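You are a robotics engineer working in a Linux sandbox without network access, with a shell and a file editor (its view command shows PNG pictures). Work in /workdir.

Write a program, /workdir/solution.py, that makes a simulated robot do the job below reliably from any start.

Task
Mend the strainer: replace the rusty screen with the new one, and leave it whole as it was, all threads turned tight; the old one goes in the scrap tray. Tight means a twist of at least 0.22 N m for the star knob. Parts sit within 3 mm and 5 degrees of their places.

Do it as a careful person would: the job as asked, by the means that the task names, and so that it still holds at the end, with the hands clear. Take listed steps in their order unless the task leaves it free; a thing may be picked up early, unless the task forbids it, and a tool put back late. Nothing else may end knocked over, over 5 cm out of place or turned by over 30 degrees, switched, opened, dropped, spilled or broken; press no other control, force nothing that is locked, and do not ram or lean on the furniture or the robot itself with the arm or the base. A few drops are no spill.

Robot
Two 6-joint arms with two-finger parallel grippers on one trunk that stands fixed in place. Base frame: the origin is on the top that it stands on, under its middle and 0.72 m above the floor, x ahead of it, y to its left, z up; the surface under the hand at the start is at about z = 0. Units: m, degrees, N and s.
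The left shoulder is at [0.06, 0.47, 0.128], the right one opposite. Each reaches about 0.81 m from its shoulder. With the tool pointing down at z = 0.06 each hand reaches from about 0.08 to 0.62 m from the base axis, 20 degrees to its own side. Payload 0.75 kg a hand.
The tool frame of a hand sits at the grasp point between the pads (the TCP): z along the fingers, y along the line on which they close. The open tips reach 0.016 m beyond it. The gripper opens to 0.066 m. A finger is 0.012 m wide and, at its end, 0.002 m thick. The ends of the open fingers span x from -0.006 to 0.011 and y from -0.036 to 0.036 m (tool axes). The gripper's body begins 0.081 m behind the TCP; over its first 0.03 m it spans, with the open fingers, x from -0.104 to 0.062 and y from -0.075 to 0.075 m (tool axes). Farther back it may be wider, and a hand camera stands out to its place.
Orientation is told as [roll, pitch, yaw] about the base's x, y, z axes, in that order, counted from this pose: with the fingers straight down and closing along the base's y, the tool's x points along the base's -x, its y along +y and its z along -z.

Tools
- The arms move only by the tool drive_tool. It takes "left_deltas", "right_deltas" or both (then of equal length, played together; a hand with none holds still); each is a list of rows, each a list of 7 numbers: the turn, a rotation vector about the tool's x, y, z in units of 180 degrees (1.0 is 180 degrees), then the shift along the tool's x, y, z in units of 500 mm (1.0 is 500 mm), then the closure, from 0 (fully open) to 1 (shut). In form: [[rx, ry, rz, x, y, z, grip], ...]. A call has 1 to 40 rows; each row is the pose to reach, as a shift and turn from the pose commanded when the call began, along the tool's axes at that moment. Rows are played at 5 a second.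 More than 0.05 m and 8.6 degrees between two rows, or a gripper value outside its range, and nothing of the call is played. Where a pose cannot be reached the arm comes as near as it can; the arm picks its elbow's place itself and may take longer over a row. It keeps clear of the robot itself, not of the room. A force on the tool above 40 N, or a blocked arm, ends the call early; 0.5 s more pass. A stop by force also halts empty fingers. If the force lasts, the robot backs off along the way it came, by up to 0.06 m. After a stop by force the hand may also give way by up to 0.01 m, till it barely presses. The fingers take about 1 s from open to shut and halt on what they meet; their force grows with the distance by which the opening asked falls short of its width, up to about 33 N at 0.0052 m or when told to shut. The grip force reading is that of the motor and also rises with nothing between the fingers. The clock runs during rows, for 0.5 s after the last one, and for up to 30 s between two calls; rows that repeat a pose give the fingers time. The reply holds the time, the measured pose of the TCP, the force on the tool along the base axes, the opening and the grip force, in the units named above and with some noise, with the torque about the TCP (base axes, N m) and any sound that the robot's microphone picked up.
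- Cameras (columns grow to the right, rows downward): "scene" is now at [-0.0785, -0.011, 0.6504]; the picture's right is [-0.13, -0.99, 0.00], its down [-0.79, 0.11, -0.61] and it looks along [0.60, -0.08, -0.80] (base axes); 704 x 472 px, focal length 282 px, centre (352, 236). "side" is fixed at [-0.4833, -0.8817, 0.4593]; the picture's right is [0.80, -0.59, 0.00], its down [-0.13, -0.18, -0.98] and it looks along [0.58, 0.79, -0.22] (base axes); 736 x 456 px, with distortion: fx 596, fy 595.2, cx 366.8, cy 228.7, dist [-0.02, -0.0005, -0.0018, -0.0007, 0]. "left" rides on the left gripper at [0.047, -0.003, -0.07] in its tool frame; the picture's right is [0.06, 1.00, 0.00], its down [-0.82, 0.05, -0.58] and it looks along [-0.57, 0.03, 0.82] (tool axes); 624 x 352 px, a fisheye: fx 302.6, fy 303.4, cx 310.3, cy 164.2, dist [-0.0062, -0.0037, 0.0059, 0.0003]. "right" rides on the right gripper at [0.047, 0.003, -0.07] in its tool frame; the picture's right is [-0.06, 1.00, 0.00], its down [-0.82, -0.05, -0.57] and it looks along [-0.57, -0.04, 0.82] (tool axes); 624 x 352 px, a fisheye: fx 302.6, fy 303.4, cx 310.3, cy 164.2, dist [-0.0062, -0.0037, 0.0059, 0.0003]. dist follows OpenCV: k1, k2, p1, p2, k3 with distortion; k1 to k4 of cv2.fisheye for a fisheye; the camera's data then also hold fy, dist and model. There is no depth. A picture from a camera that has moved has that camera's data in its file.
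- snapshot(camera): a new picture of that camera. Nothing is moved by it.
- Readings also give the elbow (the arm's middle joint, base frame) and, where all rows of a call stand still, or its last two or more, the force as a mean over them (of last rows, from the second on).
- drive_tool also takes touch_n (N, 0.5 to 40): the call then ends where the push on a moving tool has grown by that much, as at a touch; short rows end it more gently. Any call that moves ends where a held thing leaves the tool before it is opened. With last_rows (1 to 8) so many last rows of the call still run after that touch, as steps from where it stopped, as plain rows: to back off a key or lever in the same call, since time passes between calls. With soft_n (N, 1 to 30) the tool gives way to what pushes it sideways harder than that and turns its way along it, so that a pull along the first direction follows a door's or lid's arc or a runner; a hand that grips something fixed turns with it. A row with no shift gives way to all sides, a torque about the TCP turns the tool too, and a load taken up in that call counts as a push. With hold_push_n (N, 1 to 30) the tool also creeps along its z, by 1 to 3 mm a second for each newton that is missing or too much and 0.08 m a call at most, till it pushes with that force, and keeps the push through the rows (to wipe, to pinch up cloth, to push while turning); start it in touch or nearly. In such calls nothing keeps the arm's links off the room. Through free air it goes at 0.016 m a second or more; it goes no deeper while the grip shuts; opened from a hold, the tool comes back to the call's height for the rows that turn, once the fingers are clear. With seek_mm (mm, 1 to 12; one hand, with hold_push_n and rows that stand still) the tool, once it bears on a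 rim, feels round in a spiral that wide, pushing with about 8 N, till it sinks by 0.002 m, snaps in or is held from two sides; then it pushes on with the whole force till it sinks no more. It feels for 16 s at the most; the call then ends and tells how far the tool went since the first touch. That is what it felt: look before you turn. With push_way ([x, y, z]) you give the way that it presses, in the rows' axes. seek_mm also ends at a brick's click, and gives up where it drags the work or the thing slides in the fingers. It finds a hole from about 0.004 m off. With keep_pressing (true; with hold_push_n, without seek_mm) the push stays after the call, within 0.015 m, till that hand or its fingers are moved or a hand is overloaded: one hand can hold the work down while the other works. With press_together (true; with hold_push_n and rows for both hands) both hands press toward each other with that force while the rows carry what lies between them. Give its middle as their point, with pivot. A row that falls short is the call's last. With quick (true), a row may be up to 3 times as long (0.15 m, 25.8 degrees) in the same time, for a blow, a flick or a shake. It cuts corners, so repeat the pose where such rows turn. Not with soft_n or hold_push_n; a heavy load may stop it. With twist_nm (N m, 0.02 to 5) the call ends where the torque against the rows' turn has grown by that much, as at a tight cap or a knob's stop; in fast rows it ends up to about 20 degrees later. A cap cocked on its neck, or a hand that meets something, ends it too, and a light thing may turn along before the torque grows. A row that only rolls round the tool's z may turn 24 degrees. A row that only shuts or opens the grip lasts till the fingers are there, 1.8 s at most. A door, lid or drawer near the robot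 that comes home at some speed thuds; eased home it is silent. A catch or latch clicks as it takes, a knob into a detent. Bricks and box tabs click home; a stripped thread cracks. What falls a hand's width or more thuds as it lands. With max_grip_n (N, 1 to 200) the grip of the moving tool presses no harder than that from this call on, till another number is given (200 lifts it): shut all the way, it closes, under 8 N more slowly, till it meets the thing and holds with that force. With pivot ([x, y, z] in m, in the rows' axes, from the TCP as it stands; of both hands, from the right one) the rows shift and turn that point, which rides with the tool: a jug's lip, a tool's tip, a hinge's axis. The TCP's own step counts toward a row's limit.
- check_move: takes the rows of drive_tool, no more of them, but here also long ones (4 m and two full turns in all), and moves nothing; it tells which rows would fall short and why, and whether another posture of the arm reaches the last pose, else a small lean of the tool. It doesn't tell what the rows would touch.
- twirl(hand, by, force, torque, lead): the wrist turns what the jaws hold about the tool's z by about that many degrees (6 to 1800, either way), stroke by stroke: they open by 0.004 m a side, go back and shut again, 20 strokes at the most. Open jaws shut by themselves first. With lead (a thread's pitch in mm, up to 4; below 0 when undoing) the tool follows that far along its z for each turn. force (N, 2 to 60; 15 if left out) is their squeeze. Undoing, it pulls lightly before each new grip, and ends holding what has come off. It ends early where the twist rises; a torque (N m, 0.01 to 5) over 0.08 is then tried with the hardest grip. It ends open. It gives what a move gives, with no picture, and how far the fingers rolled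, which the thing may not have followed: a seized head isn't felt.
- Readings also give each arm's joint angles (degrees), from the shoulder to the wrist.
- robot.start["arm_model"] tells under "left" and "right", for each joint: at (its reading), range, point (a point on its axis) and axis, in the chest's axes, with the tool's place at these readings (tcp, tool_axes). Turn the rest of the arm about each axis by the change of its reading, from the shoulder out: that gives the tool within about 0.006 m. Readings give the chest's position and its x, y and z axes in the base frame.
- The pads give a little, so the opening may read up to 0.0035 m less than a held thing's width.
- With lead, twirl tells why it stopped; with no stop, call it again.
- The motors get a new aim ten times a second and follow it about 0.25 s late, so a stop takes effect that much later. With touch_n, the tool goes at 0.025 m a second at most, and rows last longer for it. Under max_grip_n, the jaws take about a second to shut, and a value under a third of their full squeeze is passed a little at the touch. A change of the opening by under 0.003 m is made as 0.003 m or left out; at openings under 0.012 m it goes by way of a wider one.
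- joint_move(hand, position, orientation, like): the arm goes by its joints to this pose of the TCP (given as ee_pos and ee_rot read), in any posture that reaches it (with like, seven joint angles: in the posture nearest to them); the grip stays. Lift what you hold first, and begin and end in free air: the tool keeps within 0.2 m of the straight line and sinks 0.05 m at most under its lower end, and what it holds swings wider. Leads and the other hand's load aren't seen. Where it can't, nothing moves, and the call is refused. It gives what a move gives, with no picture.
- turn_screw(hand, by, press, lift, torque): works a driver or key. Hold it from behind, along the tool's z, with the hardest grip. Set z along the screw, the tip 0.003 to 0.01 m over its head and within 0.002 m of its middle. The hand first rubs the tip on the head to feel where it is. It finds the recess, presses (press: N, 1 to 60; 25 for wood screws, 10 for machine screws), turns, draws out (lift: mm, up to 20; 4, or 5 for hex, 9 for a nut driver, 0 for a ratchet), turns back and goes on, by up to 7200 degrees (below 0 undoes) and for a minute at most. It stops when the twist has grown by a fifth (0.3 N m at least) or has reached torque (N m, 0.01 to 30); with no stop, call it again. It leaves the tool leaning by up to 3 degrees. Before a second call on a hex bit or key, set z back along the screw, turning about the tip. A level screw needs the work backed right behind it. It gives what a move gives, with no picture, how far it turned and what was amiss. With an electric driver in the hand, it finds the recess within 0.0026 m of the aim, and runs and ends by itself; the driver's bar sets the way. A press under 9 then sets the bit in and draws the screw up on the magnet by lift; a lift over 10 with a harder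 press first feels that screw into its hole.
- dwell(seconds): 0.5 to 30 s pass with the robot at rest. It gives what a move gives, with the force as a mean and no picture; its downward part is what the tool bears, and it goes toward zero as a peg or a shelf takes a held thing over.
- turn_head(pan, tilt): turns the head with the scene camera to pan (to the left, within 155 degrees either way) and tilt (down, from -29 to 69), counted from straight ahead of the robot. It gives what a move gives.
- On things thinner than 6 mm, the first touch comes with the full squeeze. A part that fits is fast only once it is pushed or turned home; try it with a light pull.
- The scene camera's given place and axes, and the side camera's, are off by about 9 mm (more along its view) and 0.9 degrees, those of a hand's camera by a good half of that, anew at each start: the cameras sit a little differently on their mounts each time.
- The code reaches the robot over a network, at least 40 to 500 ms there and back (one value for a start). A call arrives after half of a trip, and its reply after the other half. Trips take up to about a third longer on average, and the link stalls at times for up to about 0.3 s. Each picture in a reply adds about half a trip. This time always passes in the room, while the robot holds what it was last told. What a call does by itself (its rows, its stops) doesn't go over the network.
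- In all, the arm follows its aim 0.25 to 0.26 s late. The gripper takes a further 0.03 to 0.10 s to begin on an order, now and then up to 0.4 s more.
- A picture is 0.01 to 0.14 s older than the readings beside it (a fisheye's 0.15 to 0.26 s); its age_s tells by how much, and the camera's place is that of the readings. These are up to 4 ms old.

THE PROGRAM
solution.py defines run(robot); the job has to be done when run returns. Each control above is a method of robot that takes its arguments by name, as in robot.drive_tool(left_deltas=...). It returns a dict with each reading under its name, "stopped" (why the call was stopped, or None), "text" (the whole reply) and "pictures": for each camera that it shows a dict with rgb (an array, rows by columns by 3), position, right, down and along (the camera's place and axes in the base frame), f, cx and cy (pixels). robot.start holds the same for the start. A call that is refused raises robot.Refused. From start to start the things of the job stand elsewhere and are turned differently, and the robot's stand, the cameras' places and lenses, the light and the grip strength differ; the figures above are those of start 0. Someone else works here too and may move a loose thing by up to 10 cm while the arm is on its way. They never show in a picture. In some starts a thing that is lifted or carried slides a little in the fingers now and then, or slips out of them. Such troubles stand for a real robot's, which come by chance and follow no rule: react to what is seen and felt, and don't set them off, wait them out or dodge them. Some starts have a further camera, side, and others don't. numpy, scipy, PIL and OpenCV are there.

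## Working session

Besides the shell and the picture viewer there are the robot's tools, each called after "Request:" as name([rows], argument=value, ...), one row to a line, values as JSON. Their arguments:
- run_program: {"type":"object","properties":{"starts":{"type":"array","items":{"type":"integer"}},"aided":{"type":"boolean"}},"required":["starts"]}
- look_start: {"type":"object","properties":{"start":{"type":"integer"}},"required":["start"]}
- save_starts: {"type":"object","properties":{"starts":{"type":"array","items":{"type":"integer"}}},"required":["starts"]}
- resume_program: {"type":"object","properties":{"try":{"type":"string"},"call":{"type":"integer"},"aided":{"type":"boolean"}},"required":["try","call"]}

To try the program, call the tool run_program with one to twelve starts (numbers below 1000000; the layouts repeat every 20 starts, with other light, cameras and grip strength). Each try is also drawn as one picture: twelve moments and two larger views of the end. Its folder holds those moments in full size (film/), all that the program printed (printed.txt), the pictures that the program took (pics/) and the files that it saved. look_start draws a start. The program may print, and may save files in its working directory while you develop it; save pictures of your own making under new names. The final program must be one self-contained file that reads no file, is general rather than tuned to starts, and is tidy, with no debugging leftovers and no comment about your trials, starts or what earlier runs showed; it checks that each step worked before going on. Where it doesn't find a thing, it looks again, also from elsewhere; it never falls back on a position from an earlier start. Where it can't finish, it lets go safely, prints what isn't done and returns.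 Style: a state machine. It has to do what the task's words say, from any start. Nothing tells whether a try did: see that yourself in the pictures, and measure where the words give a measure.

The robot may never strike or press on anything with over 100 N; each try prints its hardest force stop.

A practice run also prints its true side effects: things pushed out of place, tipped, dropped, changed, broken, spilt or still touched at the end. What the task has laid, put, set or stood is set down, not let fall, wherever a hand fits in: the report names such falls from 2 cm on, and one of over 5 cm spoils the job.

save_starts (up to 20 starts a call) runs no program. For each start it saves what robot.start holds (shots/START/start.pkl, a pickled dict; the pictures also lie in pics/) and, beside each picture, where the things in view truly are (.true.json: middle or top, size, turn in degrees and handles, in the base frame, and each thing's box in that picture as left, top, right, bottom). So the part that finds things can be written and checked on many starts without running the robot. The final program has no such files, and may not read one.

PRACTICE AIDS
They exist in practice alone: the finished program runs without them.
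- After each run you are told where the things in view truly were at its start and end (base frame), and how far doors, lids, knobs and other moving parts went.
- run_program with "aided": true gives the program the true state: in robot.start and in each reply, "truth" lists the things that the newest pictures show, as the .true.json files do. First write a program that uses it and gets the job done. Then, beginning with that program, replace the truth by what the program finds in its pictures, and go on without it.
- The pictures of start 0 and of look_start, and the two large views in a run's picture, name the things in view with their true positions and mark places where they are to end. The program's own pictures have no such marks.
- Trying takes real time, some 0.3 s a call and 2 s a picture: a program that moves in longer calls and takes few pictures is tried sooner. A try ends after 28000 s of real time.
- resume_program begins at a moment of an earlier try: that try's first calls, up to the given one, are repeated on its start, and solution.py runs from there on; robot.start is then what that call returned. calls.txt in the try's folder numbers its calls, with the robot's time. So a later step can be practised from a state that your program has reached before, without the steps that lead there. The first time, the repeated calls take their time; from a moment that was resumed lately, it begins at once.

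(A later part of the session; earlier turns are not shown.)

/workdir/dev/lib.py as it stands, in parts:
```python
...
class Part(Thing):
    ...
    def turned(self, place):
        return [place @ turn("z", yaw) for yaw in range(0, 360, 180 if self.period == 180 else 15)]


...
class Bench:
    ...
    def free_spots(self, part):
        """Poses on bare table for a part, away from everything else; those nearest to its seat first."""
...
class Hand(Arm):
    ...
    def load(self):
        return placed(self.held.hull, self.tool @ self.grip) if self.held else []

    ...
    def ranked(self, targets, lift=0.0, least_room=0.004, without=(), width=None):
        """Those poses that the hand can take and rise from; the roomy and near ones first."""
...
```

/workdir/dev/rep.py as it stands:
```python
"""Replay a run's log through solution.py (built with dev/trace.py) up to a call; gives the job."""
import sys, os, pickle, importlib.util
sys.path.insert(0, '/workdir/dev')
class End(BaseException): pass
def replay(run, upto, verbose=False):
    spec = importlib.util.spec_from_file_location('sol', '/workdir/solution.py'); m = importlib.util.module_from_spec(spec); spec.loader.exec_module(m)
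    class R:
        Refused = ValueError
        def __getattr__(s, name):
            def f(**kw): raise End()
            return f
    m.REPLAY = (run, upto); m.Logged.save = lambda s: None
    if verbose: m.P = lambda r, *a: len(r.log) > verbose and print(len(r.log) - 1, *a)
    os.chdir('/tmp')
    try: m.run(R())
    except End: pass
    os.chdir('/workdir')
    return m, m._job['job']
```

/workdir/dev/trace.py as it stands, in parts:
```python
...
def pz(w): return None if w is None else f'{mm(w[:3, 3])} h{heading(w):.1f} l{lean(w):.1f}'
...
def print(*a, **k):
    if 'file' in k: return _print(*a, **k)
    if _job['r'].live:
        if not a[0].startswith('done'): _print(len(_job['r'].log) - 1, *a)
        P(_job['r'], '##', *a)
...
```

```bash
cd /workdir; ls -la --time-style=full-iso runs/017_*/log.pkl | cut -c30-; sed -n '/^55 /,/^66 /p' runs/017_start6/trace.txt | cut -c1-160; grep -B8 -A2 '^60 t.*trouble' runs/017_start6/trace.txt | cut -c1-160; echo; grep -B6 -A22 '^101 t.*trouble' runs/017_start2/trace.txt | cut -c1-150; echo; sed -n '/lift off the cover/,/trouble/p' runs/017_start1/trace.txt | cut -c1-170 | grep -v ' go '
```

```text
6354 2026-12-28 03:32:02.674348097 +0000 runs/017_start0/log.pkl
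0619 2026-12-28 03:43:09.406372466 +0000 runs/017_start1/log.pkl
3471 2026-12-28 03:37:14.438359492 +0000 runs/017_start2/log.pkl
5925 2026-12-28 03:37:00.790358993 +0000 runs/017_start6/log.pkl
4721 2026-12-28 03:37:04.606359133 +0000 runs/017_start8/log.pkl
6062 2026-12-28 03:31:52.574347728 +0000 runs/017_start9/log.pkl
19 t42 sweep [-80. 250.]
21 t49 right go [  0.  -56.  159.9] h-25.0 l180.0 off [ 0.5  0.3 -2.1] w 0.051
22 t49 sight True (94, 0.91) nudge [0.2 0.  0.4]
25 t55 settle 2 [-0.4 -0.1 -0. ]
27 t58 sink [ 1.5  0.9 -0.5] F [1.6, 0.6, 4.5]
54 t128 caught True [  0.9 -55.9 134. ] h-145.3 l179.8
58 t137 caught False [ -0.7 -56.9 136.9] h-145.3 l179.3
59 t138 lift right star knob grip [ 1.2 -0.5 19.5] h90.5 l179.3 w 0.0309
60 t140 ## trouble: the right arm was stopped: stopped in row 4 (right hand): the force on the tool passed its limit at 47 N (the readings are from after the st
62 t145 right go [ -60.8 -180.8   34.5] h-149.5 l179.3 off [1.7 8.7 6.2] w 0.031
67 t156 right go [  -8.3 -169.8  122.9] h180.0 l180.0 off [2.1 0.4 0.7] w 0.0659

67 t164 sweep [-246.   84.]
69 t174 left go [  0.   56.  159.9] h150.0 l180.0 off [ 0.5 -0.1  0.2] w 0.051
70 t174 sight True (84, 0.91) nudge [-0.1 -0.1  0.6]
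72 t179 settle 1 [ 0.5  0.4 -0.1]
73 t181 sink [ 0.6  0.3 -0.3] F [-0.6, -1.7, 4.8]
100 t252 caught False [  0.8  56.2 138.1] h29.9 l179.8
101 t253 ## trouble: the left arm was stopped: stopped in row 4 (left hand): the force on the tool passed its limit at 43 N (the readings are from aft
102 t254 ## trouble: the left arm was stopped: stopped in row 3 (left hand): the force on the tool passed its limit at 43 N (the readings are from aft
103 t256 ## trouble: the left arm was stopped: stopped in row 3 (left hand): the force on the tool passed its limit at 43 N (the readings are from aft
104 t257 ## trouble: the left arm was stopped: stopped in row 3 (left hand): the force on the tool passed its limit at 42 N (the readings are from aft
105 t259 ## trouble: the left arm was stopped: stopped in row 4 (left hand): the held thing left the tool; the commanded pose is now the measured one
108 t267 left go [ 94.5 262.4 330. ] h0.0 l180.0 off [-1.4  1.5  2.9] w 0.05
109 t267 spot left star knob None 0.34
112 t267 spot left star knob None 0.33
113 t279 right go [-34.5 -59.7 240. ] h60.0 l180.0 off [ -0.4   2.9 -16.9] w 0.066
114 t279 sight True (133, 0.88) nudge [ 0. -0. -0.]
115 t283 right go [ 24.7 -67.9 240. ] h110.0 l180.0 off [ 3.1  1.8 -9.9] w 0.066
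116 t283 sight True (153, 0.83) nudge [ 0.5 -0.1 -0.2]
117 t285 right go [ 34.5 -59.7 190. ] h120.0 l180.0 off [ 1.5  1.5 -4.6] w 0.066
118 t285 sight True (120, 0.77) nudge [ 0.   0.1 -0.2]
119 t289 right go [-24.7 -67.9 190. ] h70.0 l180.0 off [-1.2  0.2 -1.6] w 0.066
120 t289 sight True (144, 0.86) nudge [-0.4 -0.2  0. ]
121 t293 right go [ -20.  -194.6  250. ] h60.0 l180.0 off [-0.9 -0.2  3.2] w 0.066
122 t293 sight True (179, 0.94) nudge [ 0.   0.6 -0.7]
122 t293 spot left star knob None 0.2
123 t298 right go [ 125.4 -180.   250. ] h30.0 l180.0 off [-0.6 -2.1  0.6] w 0.066
124 t298 sight True (94, 0.92) nudge [ 0.1 -0.2 -0.1]
124 t298 spot left star knob None 0.18
125 t304 right go [  94.9 -457.6  330. ] h0.0 l180.0 off [-5.9 -1.3  3.2] w 0.066

146 t373 ## done: lift off the cover
150 t385 sight True (83, 0.93) nudge [-0.5 -0.2 -0.1]
150 t385 confirm scrap tray [  92.4 -225.7   -0.7] h-0.3 l0.2 0.65 (23, 0.46) [[90, -225, 15, -90.0, 0]]
153 t390 sight True (89, 0.84) nudge [ 0.2 -0.1 -0.1]
154 t393 settle 0 [ 0.2 -0.4 -1.3]
155 t395 sink [-0.2  0.4 -1.6] F [2.0, 1.5, 3.8]
157 t399 lift rusty screen grip [-0.5 -0.3 63.7] h29.9 l179.8 w 0.0341
161 t410 ## done: scrap the rusty screen
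165 t420 sight True (130, 0.8) nudge [ 0.2 -0.5 -0.1]
165 t420 confirm new screen [-139.3  196.1   -0.1] h0.0 l0.0 0.9 (221, 0.99) [[-139, 196, 34, -41.0, 0]]
168 t424 sight True (91, 0.67) nudge [ 0.3 -0.6 -0.2]
168 t424 confirm new screen [-138.6  195.2   -0.6] h0.0 l0.1 0.81 (187, 0.89) [[-139, 196, 34, -41.0, 0]]
170 t429 settle 1 [ 0.1  0.7 -0.9]
171 t432 sink [ 0.5  1.  -0.2] F [0.7, -0.4, 5.4]
174 t435 lift new screen grip [-1.2 -0.2 64.7] h-60.2 l179.6 w 0.0342
176 t439 sight True (56, 0.88) nudge [-0.1 -0.3  0.6]
176 t439 regauge True [-1.2 -0.3 64.7] h-60.2 l179.7 part [-1.   0.  72.7] h14.6 l0.7 [[-1, 0, 106, -27.0, 1]]
180 t448 settle 3 [-0.3 -0.1  0.1]
181 t451 sink [ 1.  -0.3  1.3] F [-0.5, -2.0, 3.1]
182 t455 in seat [ 0.1 -1.   0.8] F [1.4, -5.2, 15.1] [[0, -1, 50, -27.0, 0]]
184 t459 ## done: put in the new screen
187 t464 sight False (0, 0.0) nudge [0. 0. 0.]
187 t464 confirm cover [-39.8 278.   -0.8] h15.1 l0.0 0.95 (84, 1.0) [[-39, 278, 19, -78.0, 0]]
190 t468 sight False (0, 0.0) nudge [0. 0. 0.]
190 t468 confirm cover [-39.1 277.4  -1.1] h15.0 l0.0 0.95 (78, 1.0) [[-39, 278, 19, -78.0, 0]]
191 t471 settle 0 [ 0.3 -0.3 -0.3]
193 t474 sink [-0.1 -0.3  0.3] F [1.2, 1.0, 5.0]
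196 t478 lift cover grip [-0.3 -0.2 33.5] h-29.8 l179.9 w 0.0465
198 t484 sight True (63, 0.8) nudge [ 0.2 -0.2  0.3]
198 t484 regauge True [-0.3 -0.2 33.5] h-29.8 l179.8 part [-0.4  0.6 95.9] h0.0 l1.1 [[-1, 0, 115, -93.0, 1]]
205 t500 settle 6 [ 0.2 -0.1  0.8]
206 t502 sink [ 0.4 -1.   1. ] F [0.8, -1.6, 0.9]
207 t505 in seat [ 0.3 -0.1 -0.1] F [1.2, -3.8, 6.0] [[0, 0, 75, -93.0, 0]]
209 t508 ## done: put on the cover
212 t516 sight True (87, 0.74) nudge [-0.   0.2  0.1]
212 t516 confirm clamp bar [-238.6  180.1   -0.3] h0.2 l0.4 0.94 (230, 0.99) [[-238, 180, 7, -90.0, 0]]
215 t521 sight False (0, 0.0) nudge [0. 0. 0.]
215 t521 confirm clamp bar [-238.   179.6   -0.5] h0.1 l0.2 0.6 (136, 0.99) [[-238, 180, 7, -90.0, 0]]
217 t526 settle 1 [ 0.6 -0.4  1.1]
219 t529 sink [-0.1 -1.3 -0. ] F [-0.1, -0.6, 4.8]
222 t532 lift clamp bar grip [ 1.6 -0.2 18.7] h-90.0 l179.8 w 0.0247
224 t539 sight True (35, 1.0) nudge [-0.  -0.1 -0.1]
224 t539 regauge True [ 1.6 -0.2 18.7] h-90.0 l179.5 part [ -2.5  -0.9 134.3] h-0.5 l1.0 [[-2, -2, 141, -90.0, 1]]
229 t551 settle 4 [-0.3  0.1  0.7]
231 t554 sink [ 0.9 -0.   0.1] F [0.1, 1.6, 1.6]
232 t558 in seat [ 0.4 -0.2  0.8] F [1.0, 0.7, 0.8] [[1, -1, 101, -90.0, 0]]
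234 t561 ## done: put on the clamp bar
237 t566 sight True (168, 0.91) nudge [-0.   0.2 -0. ]
237 t566 confirm left star knob [  1.4 179.   -0.2] h-30.1 l0.1 0.66 (34, 1.0) [[1, 179, 12, 119.0, 0], [-117, -101, 12, 120.0, 0]]
240 t573 sight True (57, 0.78) nudge [ 0.3 -0.1 -0.2]
240 t573 confirm left star knob [  1.9 178.4  -0.7] h-30.1 l0.1 0.67 (34, 1.0) [[1, 179, 12, 119.0, 0], [-117, -101, 12, 120.0, 0]]
243 t580 settle 2 [-0.5 -0.7  0.5]
244 t582 sink [0.8 0.3 0.2] F [-0.4, -0.9, 5.6]
247 t585 lift left star knob grip [ 0.5 -0.2 18.9] h29.9 l179.9 w 0.0309
247 t585 ## trouble: there is no room to turn the knob
```

```bash
cd /workdir; cat > dev/calls.py <<'E'
import sys,pickle,numpy as np
log=pickle.load(open(f'/workdir/runs/{sys.argv[1]}/log.pkl','rb'))
for i in range(int(sys.argv[2]),min(len(log),int(sys.argv[3])+1)):
    n,kw,o=log[i]
    if n!='drive_tool': print(i,n,kw); continue
    s='left' if 'left_deltas' in kw else 'right'; r=np.array(kw[s+'_deltas'])
    T=[(t['name'][:5],t['centre'],t['yaw'],t['tilt']) for t in o.get('truth',[]) if len(sys.argv)>4 and sys.argv[4] in t['name'] and 'centre' in t]
    print(i,s[0],len(r),'rot',(r[-1,:3]*180).round(1),'d',(r[-1,3:6]*500).round(1),'pos',(np.array(o[s+'_ee_pos'])*1000).round(1),o[s+'_ee_rot'],'F',o[s+'_ft_force'],'Tz',o[s+'_torque'][2],'w',o[s+'_width'],o[s+'_gripper_force'],(o['stopped'] or '')[:70],*T)
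E
python3 dev/calls.py 017_start6 51 62 knob; python3 dev/calls.py 017_start2 96 105 knob
cat > dev/t28.py <<'E'
from rep import *
for run,n in (('017_start6',154),('017_start8',131)):
    m,job=replay(run,n)
    globals().update({k:v for k,v in vars(m).items() if k not in('print','run')})
    h=job.hand; b=job.bench
    sp=list(b.free_spots(b.cover)); print(len(sp))
    for p in sp[:5]:
        print(pz(p), norm((p[:3,3]-h.shoulder)[:2]).round(2), len(h.ranked([w@inv(h.grip) for w in b.bar.turned(p)],0.07,0.012,(),0.066)))
E
python3 dev/t28.py
```

```text
51 r 2 rot [ 1.1 -0.3  0.4] d [-0.7  1.7 10.6] pos [109.2 -15.8 130.5] [-2.6, -2.8, -25.4] F [-1.0, -3.4, 0.4] Tz 0.04 w 0.0482 0.1  ('star ', [0.1, 0.106, 0.118], -90.0, 0) ('star ', [0.1, -0.006, 0.124], 153.0, 0)
52 r 14 rot [ -0.  -0. 120.] d [0. 0. 0.] pos [110.5 -15.2 131.5] [3.7, -0.5, -146.3] F [0.1, 4.7, 8.4] Tz -0.07 w 0.031 32.7  ('star ', [0.1, 0.106, 0.118], -90.0, 0) ('star ', [0.1, -0.006, 0.125], 33.0, 0)
53 r 2 rot [ 0. -0.  0.] d [ -0.  -0. -14.] pos [110.4 -15.1 131.8] [4.2, -0.9, -146.0] F [-0.7, -6.3, -18.1] Tz -0.08 w 0.031 33.0  ('star ', [0.1, 0.106, 0.118], -90.0, 0) ('star ', [0.1, -0.006, 0.125], 34.0, 0)
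54 r 1 rot [ 0. -0.  0.] d [-0.  0. 12.] pos [110.5 -15.1 131.7] [3.9, -0.8, -145.8] F [-0.2, 10.9, 11.5] Tz -0.07 w 0.031 33.1  ('star ', [0.1, 0.106, 0.118], -90.0, 0) ('star ', [0.1, -0.006, 0.125], 34.0, 0)
55 r 13 rot [   0.    0. -120.] d [0. 0. 0.] pos [111.1 -15.7 129.7] [-2.7, -2.8, -25.1] F [0.7, 1.0, -1.1] Tz -0.01 w 0.0482 0.1  ('star ', [0.1, 0.106, 0.118], -90.0, 0) ('star ', [0.1, -0.006, 0.125], 34.0, 0)
56 r 2 rot [-1.9  0.4 -0.3] d [  1.3   0.1 -14.3] pos [110.2 -15.8 129.9] [-2.6, -2.8, -25.4] F [0.7, 0.3, -5.5] Tz -0.01 w 0.0482 0.0  ('star ', [0.1, 0.106, 0.118], -90.0, 0) ('star ', [0.1, -0.006, 0.125], 34.0, 0)
57 r 14 rot [ -0.   0. 120.] d [-0.  0.  0.] pos [109.8 -15.5 131.1] [3.9, -0.5, -146.2] F [0.1, -0.1, -5.0] Tz -0.03 w 0.0309 33.2  ('star ', [0.1, 0.106, 0.118], -90.0, 0) ('star ', [0.1, -0.006, 0.126], -86.0, 0)
58 r 2 rot [ 0. -0.  0.] d [ -0.   0. -14.] pos [109.  -16.1 134.7] [4.4, -0.9, -145.8] F [0.0, -10.2, -32.3] Tz -0.03 w 0.0309 33.2  ('star ', [0.1, 0.106, 0.118], -90.0, 0) ('star ', [0.1, -0.006, 0.126], -86.0, 0)
59 r 4 rot [ 0.  -0.1  0.3] d [-0.4  2.3 -4.7] pos [108.7 -16.  136.5] [4.6, -1.2, -145.9] F [-0.3, -7.6, -35.9] Tz 0.0 w 0.0309 32.5  ('star ', [0.1, 0.106, 0.118], -90.0, 0) ('star ', [0.1, -0.006, 0.126], -86.0, 0)
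60 r 15 rot [-2.  -1.2  3.8] d [-118.4   64.8  133.2] pos [102.6 -19.9 145.5] [3.8, -0.6, -146.1] F [-4.1, -16.8, 0.5] Tz -0.07 w 0.031 33.2 stopped in row 4 (right hand): the force on the tool passed its limit  ('star ', [0.1, 0.106, 0.118], -90.0, 0) ('star ', [0.101, -0.004, 0.131], -84.0, 0)
61 r 4 rot [ 3.1  1.7 -0. ] d [ -2.4   2.1 -48.7] pos [105.8 -15.4 172.5] [2.9, 0.1, -146.5] F [-0.2, 0.4, -5.9] Tz 0.03 w 0.031 33.0  ('star ', [0.1, 0.106, 0.118], -90.0, 0) ('star ', [0.105, 0.001, 0.159], -84.0, 1)
62 r 16 rot [-2.6 -1.6  3.3] d [-111.5   67.3  154.9] pos [  52.8 -131.7   39. ] [3.1, 0.3, -150.0] F [-1.1, 2.5, 4.1] Tz 0.0 w 0.031 32.6  ('star ', [0.1, 0.106, 0.118], -90.0, 0) ('star ', [0.05, -0.116, 0.024], -88.0, 1)
96 l 13 rot [  -0.    0. -120.] d [ 0. -0.  0.] pos [ 94.4 155.  131.6] [0.8, 0.0, 148.1] F [0.4, -8.8, 0.4] Tz 0.04 w 0.0479 0.0  ('star ', [0.1, 0.156, 0.124], 149.0, 0) ('star ', [0.222, 0.018, 0.012], 179.0, 0)
97 l 2 rot [ 1.  -0.9 -0.4] d [3.8 2.3 9.2] pos [ 94.5 153.7 128.8] [0.6, -0.1, 147.9] F [-1.4, 6.7, 0.1] Tz 0.0 w 0.0479 0.0  ('star ', [0.1, 0.156, 0.124], 149.0, 0) ('star ', [0.222, 0.018, 0.012], 179.0, 0)
98 l 2 rot [-1.5  1.1  0.1] d [ -0.7  -1.3 -13.1] pos [ 95.2 154.3 131. ] [0.8, 0.0, 147.8] F [-0.7, -3.2, -4.7] Tz 0.02 w 0.0479 0.0  ('star ', [0.1, 0.156, 0.124], 149.0, 0) ('star ', [0.222, 0.018, 0.012], 179.0, 0)
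99 l 14 rot [  0.   0. 120.] d [-0.  0.  0.] pos [ 95.4 153.5 132.8] [-0.5, 1.0, 26.8] F [-1.5, -2.0, -4.8] Tz -0.09 w 0.0309 33.0  ('star ', [0.1, 0.156, 0.125], 29.0, 0) ('star ', [0.222, 0.018, 0.012], 179.0, 0)
100 l 2 rot [ 0. -0. -0.] d [  0.   0. -14.] pos [ 96.4 153.8 136.2] [-0.1, 0.9, 27.6] F [0.7, 0.9, -0.7] Tz 0.03 w 0.0309 32.7 stopped in row 2 (left hand): the force on the tool passed its limit a ('star ', [0.1, 0.156, 0.125], 30.0, 0) ('star ', [0.222, 0.018, 0.012], 179.0, 0)
101 l 4 rot [1.8 1.3 0. ] d [  2.3  -0.8 -26. ] pos [ 96.6 154.  138.2] [0.2, 0.9, 27.7] F [0.2, -1.9, 10.6] Tz 0.05 w 0.0309 33.2 stopped in row 4 (left hand): the force on the tool passed its limit a ('star ', [0.1, 0.156, 0.125], 30.0, 0) ('star ', [0.222, 0.018, 0.012], 179.0, 0)
102 l 4 rot [2.1 1.3 0.1] d [  2.4  -0.3 -32.7] pos [ 96.9 154.  139.8] [0.4, 1.1, 27.7] F [0.8, -1.3, 4.8] Tz 0.01 w 0.0309 33.3 stopped in row 3 (left hand): the force on the tool passed its limit a ('star ', [0.1, 0.156, 0.125], 30.0, 0) ('star ', [0.222, 0.018, 0.012], 179.0, 0)
103 l 4 rot [2.3 1.1 0.1] d [  2.5  -0.1 -32.6] pos [ 97.2 154.1 141.6] [0.7, 1.3, 27.7] F [1.1, -0.9, 8.1] Tz 0.02 w 0.0309 32.4 stopped in row 3 (left hand): the force on the tool passed its limit a ('star ', [0.1, 0.156, 0.125], 30.0, 0) ('star ', [0.222, 0.018, 0.012], 179.0, 0)
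104 l 4 rot [2.6 0.9 0.1] d [  2.6   0.2 -32.6] pos [ 97.3 154.  142.8] [0.8, 1.4, 27.8] F [-0.4, -0.7, 4.0] Tz -0.01 w 0.0309 32.8 stopped in row 3 (left hand): the force on the tool passed its limit a ('star ', [0.1, 0.156, 0.125], 30.0, 0) ('star ', [0.222, 0.018, 0.012], 179.0, 0)
105 l 4 rot [2.7 0.8 0.1] d [  2.6   0.3 -32.6] pos [ 96.9 153.9 165.7] [-0.4, 1.8, 27.7] F [0.1, -1.2, 0.7] Tz -0.05 w 0.0 23.8 stopped in row 4 (left hand): the held thing left the tool; the comman ('star ', [0.1, 0.156, 0.125], 30.0, 0) ('star ', [0.222, 0.018, 0.012], 179.0, 0)
154 trouble: the left hand finds no free way
calls 155 clock 343.9 real 17 cpu 18
26
[-180. -180.    0.] h-0.0 l0.0 0.61 0
[-160. -200.    0.] h-0.0 l0.0 0.63 0
[-140. -220.    0.] h-0.0 l0.0 0.64 0
[-120. -240.    0.] h-0.0 l0.0 0.66 0
[-180. -200.    0.] h-0.0 l0.0 0.63 0
131 trouble: the right hand finds no free way
calls 132 clock 356.2 real 21 cpu 41
64
[100. 160.   0.] h-0.0 l0.0 0.67 0
[120. 160.   0.] h-0.0 l0.0 0.68 0
[-20. 200.   0.] h-0.0 l0.0 0.68 0
[-40. 200.   0.] h-0.0 l0.0 0.68 0
[100. 180.   0.] h-0.0 l0.0 0.69 0
```

```bash
cd /workdir && cat mk.sh && wc -l src/* dev/* && cat src/a_geometry.py src/b_solids.py
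```

```text
#!/bin/bash
# usage: mk.sh [experiment.py]
cd /workdir
if [ -n "$1" ]; then cat src/[a-z]_*.py dev/hook.py $1 > solution.py; else cat src/[a-z]_*.py > solution.py; fi
cat src/[a-z]_*.py dev/hook.py > dev/lib.py
python3 -c "import ast;ast.parse(open('solution.py').read())"
       94 src/a_geometry.py
      116 src/b_solids.py
       73 src/c_parts.py
      267 src/d_vision.py
      251 src/e_arm.py
      113 src/f_bench.py
      301 src/g_hand.py
      309 src/h_job.py
   289093 dev/V14.pkl
   650814 dev/V15.pkl
       39 dev/ba.py
       73 dev/ba8.pkl
       40 dev/ba8b.pkl
       34 dev/base.py
        8 dev/calls.py
       14 dev/e1.py
       20 dev/e10.py
       25 dev/e11.py
       21 dev/e12.py
       70 dev/e13.py
      125 dev/e14.py
       19 dev/e2.py
       24 dev/e3.py
       23 dev/e4.py
       19 dev/e5.py
       13 dev/e6.py
       21 dev/e7.py
       33 dev/e8.py
       53 dev/e9.py
       28 dev/geo.py
       35 dev/hook.py
       31 dev/kin.py
     1559 dev/lib.py
      116 dev/model.py
       18 dev/mont.py
       26 dev/off.py
        9 dev/poses8.pkl
       18 dev/rep.py
       12 dev/t1.py
       65 dev/t10.py
       13 dev/t11.py
       19 dev/t12.py
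       18 dev/t13.py
       12 dev/t14.py
        4 dev/t15.py
        7 dev/t16.py
       14 dev/t17.py
       10 dev/t18.py
        9 dev/t19.py
       18 dev/t2.py
        5 dev/t20.py
       18 dev/t21.py
       17 dev/t22.py
       30 dev/t23.py
       15 dev/t24.py
       23 dev/t25.py
       13 dev/t26.py
       12 dev/t27.py
        8 dev/t28.py
       46 dev/t3.py
       12 dev/t4.py
       10 dev/t5.py
       15 dev/t6.py
       12 dev/t7.py
       20 dev/t8.py
        7 dev/t9.py
       52 dev/trace.py
       45 dev/vis.py
       41 dev/x1.py
   944547 total
import copy
import enum
import itertools
from functools import partial

import cv2
import numpy as np
from numpy.linalg import inv, norm
from scipy.spatial.transform import Rotation

# ---------------------------------------------------------------- poses

MM = 0.001
EYE = np.eye(4)
POINTING_DOWN = np.diag([-1.0, 1.0, -1.0])


def pose(rotation, position):
    matrix = np.eye(4)
    matrix[:3, :3], matrix[:3, 3] = rotation, position
    return matrix


def shift(x=0.0, y=0.0, z=0.0):
    return pose(np.eye(3), [x, y, z])


def turn(axis, degrees):
    return pose(Rotation.from_euler(axis, degrees, degrees=True).as_matrix(), np.zeros(3))


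def from_vector(vector):
    """The pose of a rotation vector followed by a position."""
    return pose(Rotation.from_rotvec(vector[:3]).as_matrix(), vector[3:])


def to_vector(matrix):
    return np.r_[Rotation.from_matrix(matrix[:3, :3]).as_rotvec(), matrix[:3, 3]]


def from_axes(axes, position):
    u, _, vt = np.linalg.svd(np.array(axes, float).T)
    return pose(u @ vt, position)


def apply(matrix, points):
    return np.asarray(points) @ matrix[:3, :3].T + matrix[:3, 3]


def above(position, yaw):
    """A tool pose with the fingers straight down."""
    return shift(*position) @ turn("z", yaw) @ pose(POINTING_DOWN, np.zeros(3))


def raised(matrix, height):
    return shift(z=height) @ matrix


def heading(matrix):
    """The yaw of a part or a tool in degrees, read from its y axis."""
    return np.degrees(np.arctan2(-matrix[0, 1], matrix[1, 1]))


def lean(matrix):
    """The angle in degrees between a pose's z axis and straight up."""
    return np.degrees(np.arccos(np.clip(matrix[2, 2], -1, 1)))


def wrap(angle, period=360.0):
    return (angle + period / 2) % period - period / 2


def between(start, end, share):
    swing = Rotation.from_matrix(start[:3, :3].T @ end[:3, :3]).as_rotvec()
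    return pose(start[:3, :3] @ Rotation.from_rotvec(swing * share).as_matrix(),
                start[:3, 3] + share * (end[:3, 3] - start[:3, 3]))


def disc(radius, step):
    """Level offsets on a square grid within a radius."""
    axis = np.arange(-int(radius / step), int(radius / step) + 1) * step
    grid = np.stack(np.meshgrid(axis, axis, [0.0]), -1).reshape(-1, 3)
    return grid[norm(grid, axis=1) <= radius + 1e-9]


def sigmas(degrees, millimetres):
    return np.r_[np.radians(np.broadcast_to(degrees, 3)), np.broadcast_to(millimetres, 3) * MM]


def jacobian(function, size):
    base = function(np.zeros(size))
    return base, np.stack([(function(step) - base) / 1e-6 for step in 1e-6 * np.eye(size)], -1)


# ---------------------------------------------------------------- solids

# How a surface looks. METAL may be lighter or darker than GREY. No edge next to a VAGUE surface is used.
GREY, BLUE, WARM, DARK, BRIGHT, METAL, VAGUE = range(7)


def line(start, end, count):
    """Points along a segment, and its direction at each."""
    start, end = np.asarray(start, float), np.asarray(end, float)
    share = (np.arange(count)[:, None] + 0.5) / max(count, 1)
    return start + share * (end - start), np.tile((end - start) / norm(end - start), (count, 1))


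def joined(pieces):
    return tuple(np.concatenate(column) for column in zip(*pieces))


class Prism:
    """A convex outline (anticlockwise, mm) drawn out along z."""

    def __init__(self, outline, low, high, look, place=EYE, spacing=5):
        self.look, self.place = look, place
        corners, low, high = np.asarray(outline) * MM, low * MM, high * MM
        following = np.roll(corners, -1, 0)
        outward = (following - corners)[:, ::-1] * [1, -1] / norm(following - corners, axis=1, keepdims=True)
        self.normals = np.vstack([np.c_[outward, np.zeros(len(corners))], [0, 0, 1], [0, 0, -1]])
        self.offsets = np.r_[(outward * corners).sum(1), high, -low]
        ends = [pair for a, b in zip(corners, following) for pair in (
            ([*a, low], [*b, low]), ([*a, high], [*b, high]), ([*a, low], [*a, high]))]
        self.samples = joined([line(a, b, int(norm(np.subtract(a, b)) / (spacing * MM) + 0.7)) for a, b in ends])

    def edges(self, eye):
        return self.samples

    def distance(self, points):
        return (points @ self.normals.T - self.offsets).max(1)

    def hit(self, eye, rays):
        slope = rays @ self.normals.T
        reach = (self.offsets - self.normals @ eye) / np.where(slope == 0, 1e-15, slope)
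        near, far = np.where(slope < 0, reach, 0).max(1), np.where(slope >= 0, reach, np.inf).min(1)
        return np.where(near < far, near, np.inf)


class Tube:
    """A cylinder along z (mm), hollow where it has a bore."""

    def __init__(self, radius, low, high, look, place=EYE, bore=0.0, density=32):
        self.radius, self.low, self.high, self.bore = radius * MM, low * MM, high * MM, bore * MM
        self.look, self.place, self.density = look, place, density
        angle = (np.arange(density) + 0.5) * 2 * np.pi / density
        circle = np.c_[np.cos(angle), np.sin(angle), 0 * angle]
        self.rims = [(circle * r + [0, 0, z], np.cross([0, 0, 1], circle))
                     for r in (self.radius, self.bore) if r for z in (self.low, self.high)]

    def edges(self, eye):
        spread = np.arccos(self.radius / max(self.radius, norm(eye[:2])))
        flanks = [self.radius * np.array([np.cos(angle), np.sin(angle)])
                  for angle in np.arctan2(eye[1], eye[0]) + np.array([-spread, spread])]
        return joined(self.rims + [line([*xy, self.low], [*xy, self.high], max(2, self.density // 4))
                                   for xy in flanks])

    def distance(self, points):
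        outside = np.c_[norm(points[:, :2], axis=1) - self.radius,
                        np.maximum(points[:, 2] - self.high, self.low - points[:, 2])]
        return norm(np.maximum(outside, 0), axis=1) + np.minimum(outside.max(1), 0)

    def hit(self, eye, rays):
        a, b = (rays[:, :2] ** 2).sum(1) + 1e-15, rays[:, :2] @ eye[:2]

        def span(radius):
            root = np.sqrt(np.maximum(b * b - a * (eye[:2] @ eye[:2] - radius ** 2), 0))
            return (-b - root) / a, (-b + root) / a

        rise = np.where(rays[:, 2] == 0, 1e-15, rays[:, 2])
        low, high = (self.low - eye[2]) / rise, (self.high - eye[2]) / rise
        enter, leave = span(self.radius)
        near = np.maximum(np.maximum(np.minimum(low, high), enter), 0)
        far = np.minimum(np.maximum(low, high), leave)
        if self.bore:
            enter, leave = span(self.bore)
            near = np.where((near > enter) & (near < leave), leave, near)
        return np.where(near < far, near, np.inf)


def rectangle(x, y, y_low=None):
    y_low = -y if y_low is None else y_low
    return [(-x, y_low), (x, y_low), (x, y), (-x, y)]


def hexagon(radius):
    return [(radius * np.cos(angle), radius * np.sin(angle)) for angle in np.arange(6) * np.pi / 3]


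def placed(solids, where=EYE):
    return [(solid, where @ solid.place) for solid in solids]


def cast(scene, eye, rays):
    """The distance to, and the look of, what each ray meets first."""
    depth, look = np.full(len(rays), np.inf), np.full(len(rays), GREY)
    for solid, where in scene:
        reach = solid.hit((eye - where[:3, 3]) @ where[:3, :3], rays @ where[:3, :3])
        look[reach < depth] = solid.look
        depth = np.minimum(depth, reach)
    return depth, look


def edge_samples(scene, eye):
    pieces = []
    for solid, where in scene:
        points, directions = solid.edges((eye - where[:3, 3]) @ where[:3, :3])
        pieces.append((apply(where, points), directions @ where[:3, :3].T))
    return joined(pieces)
```

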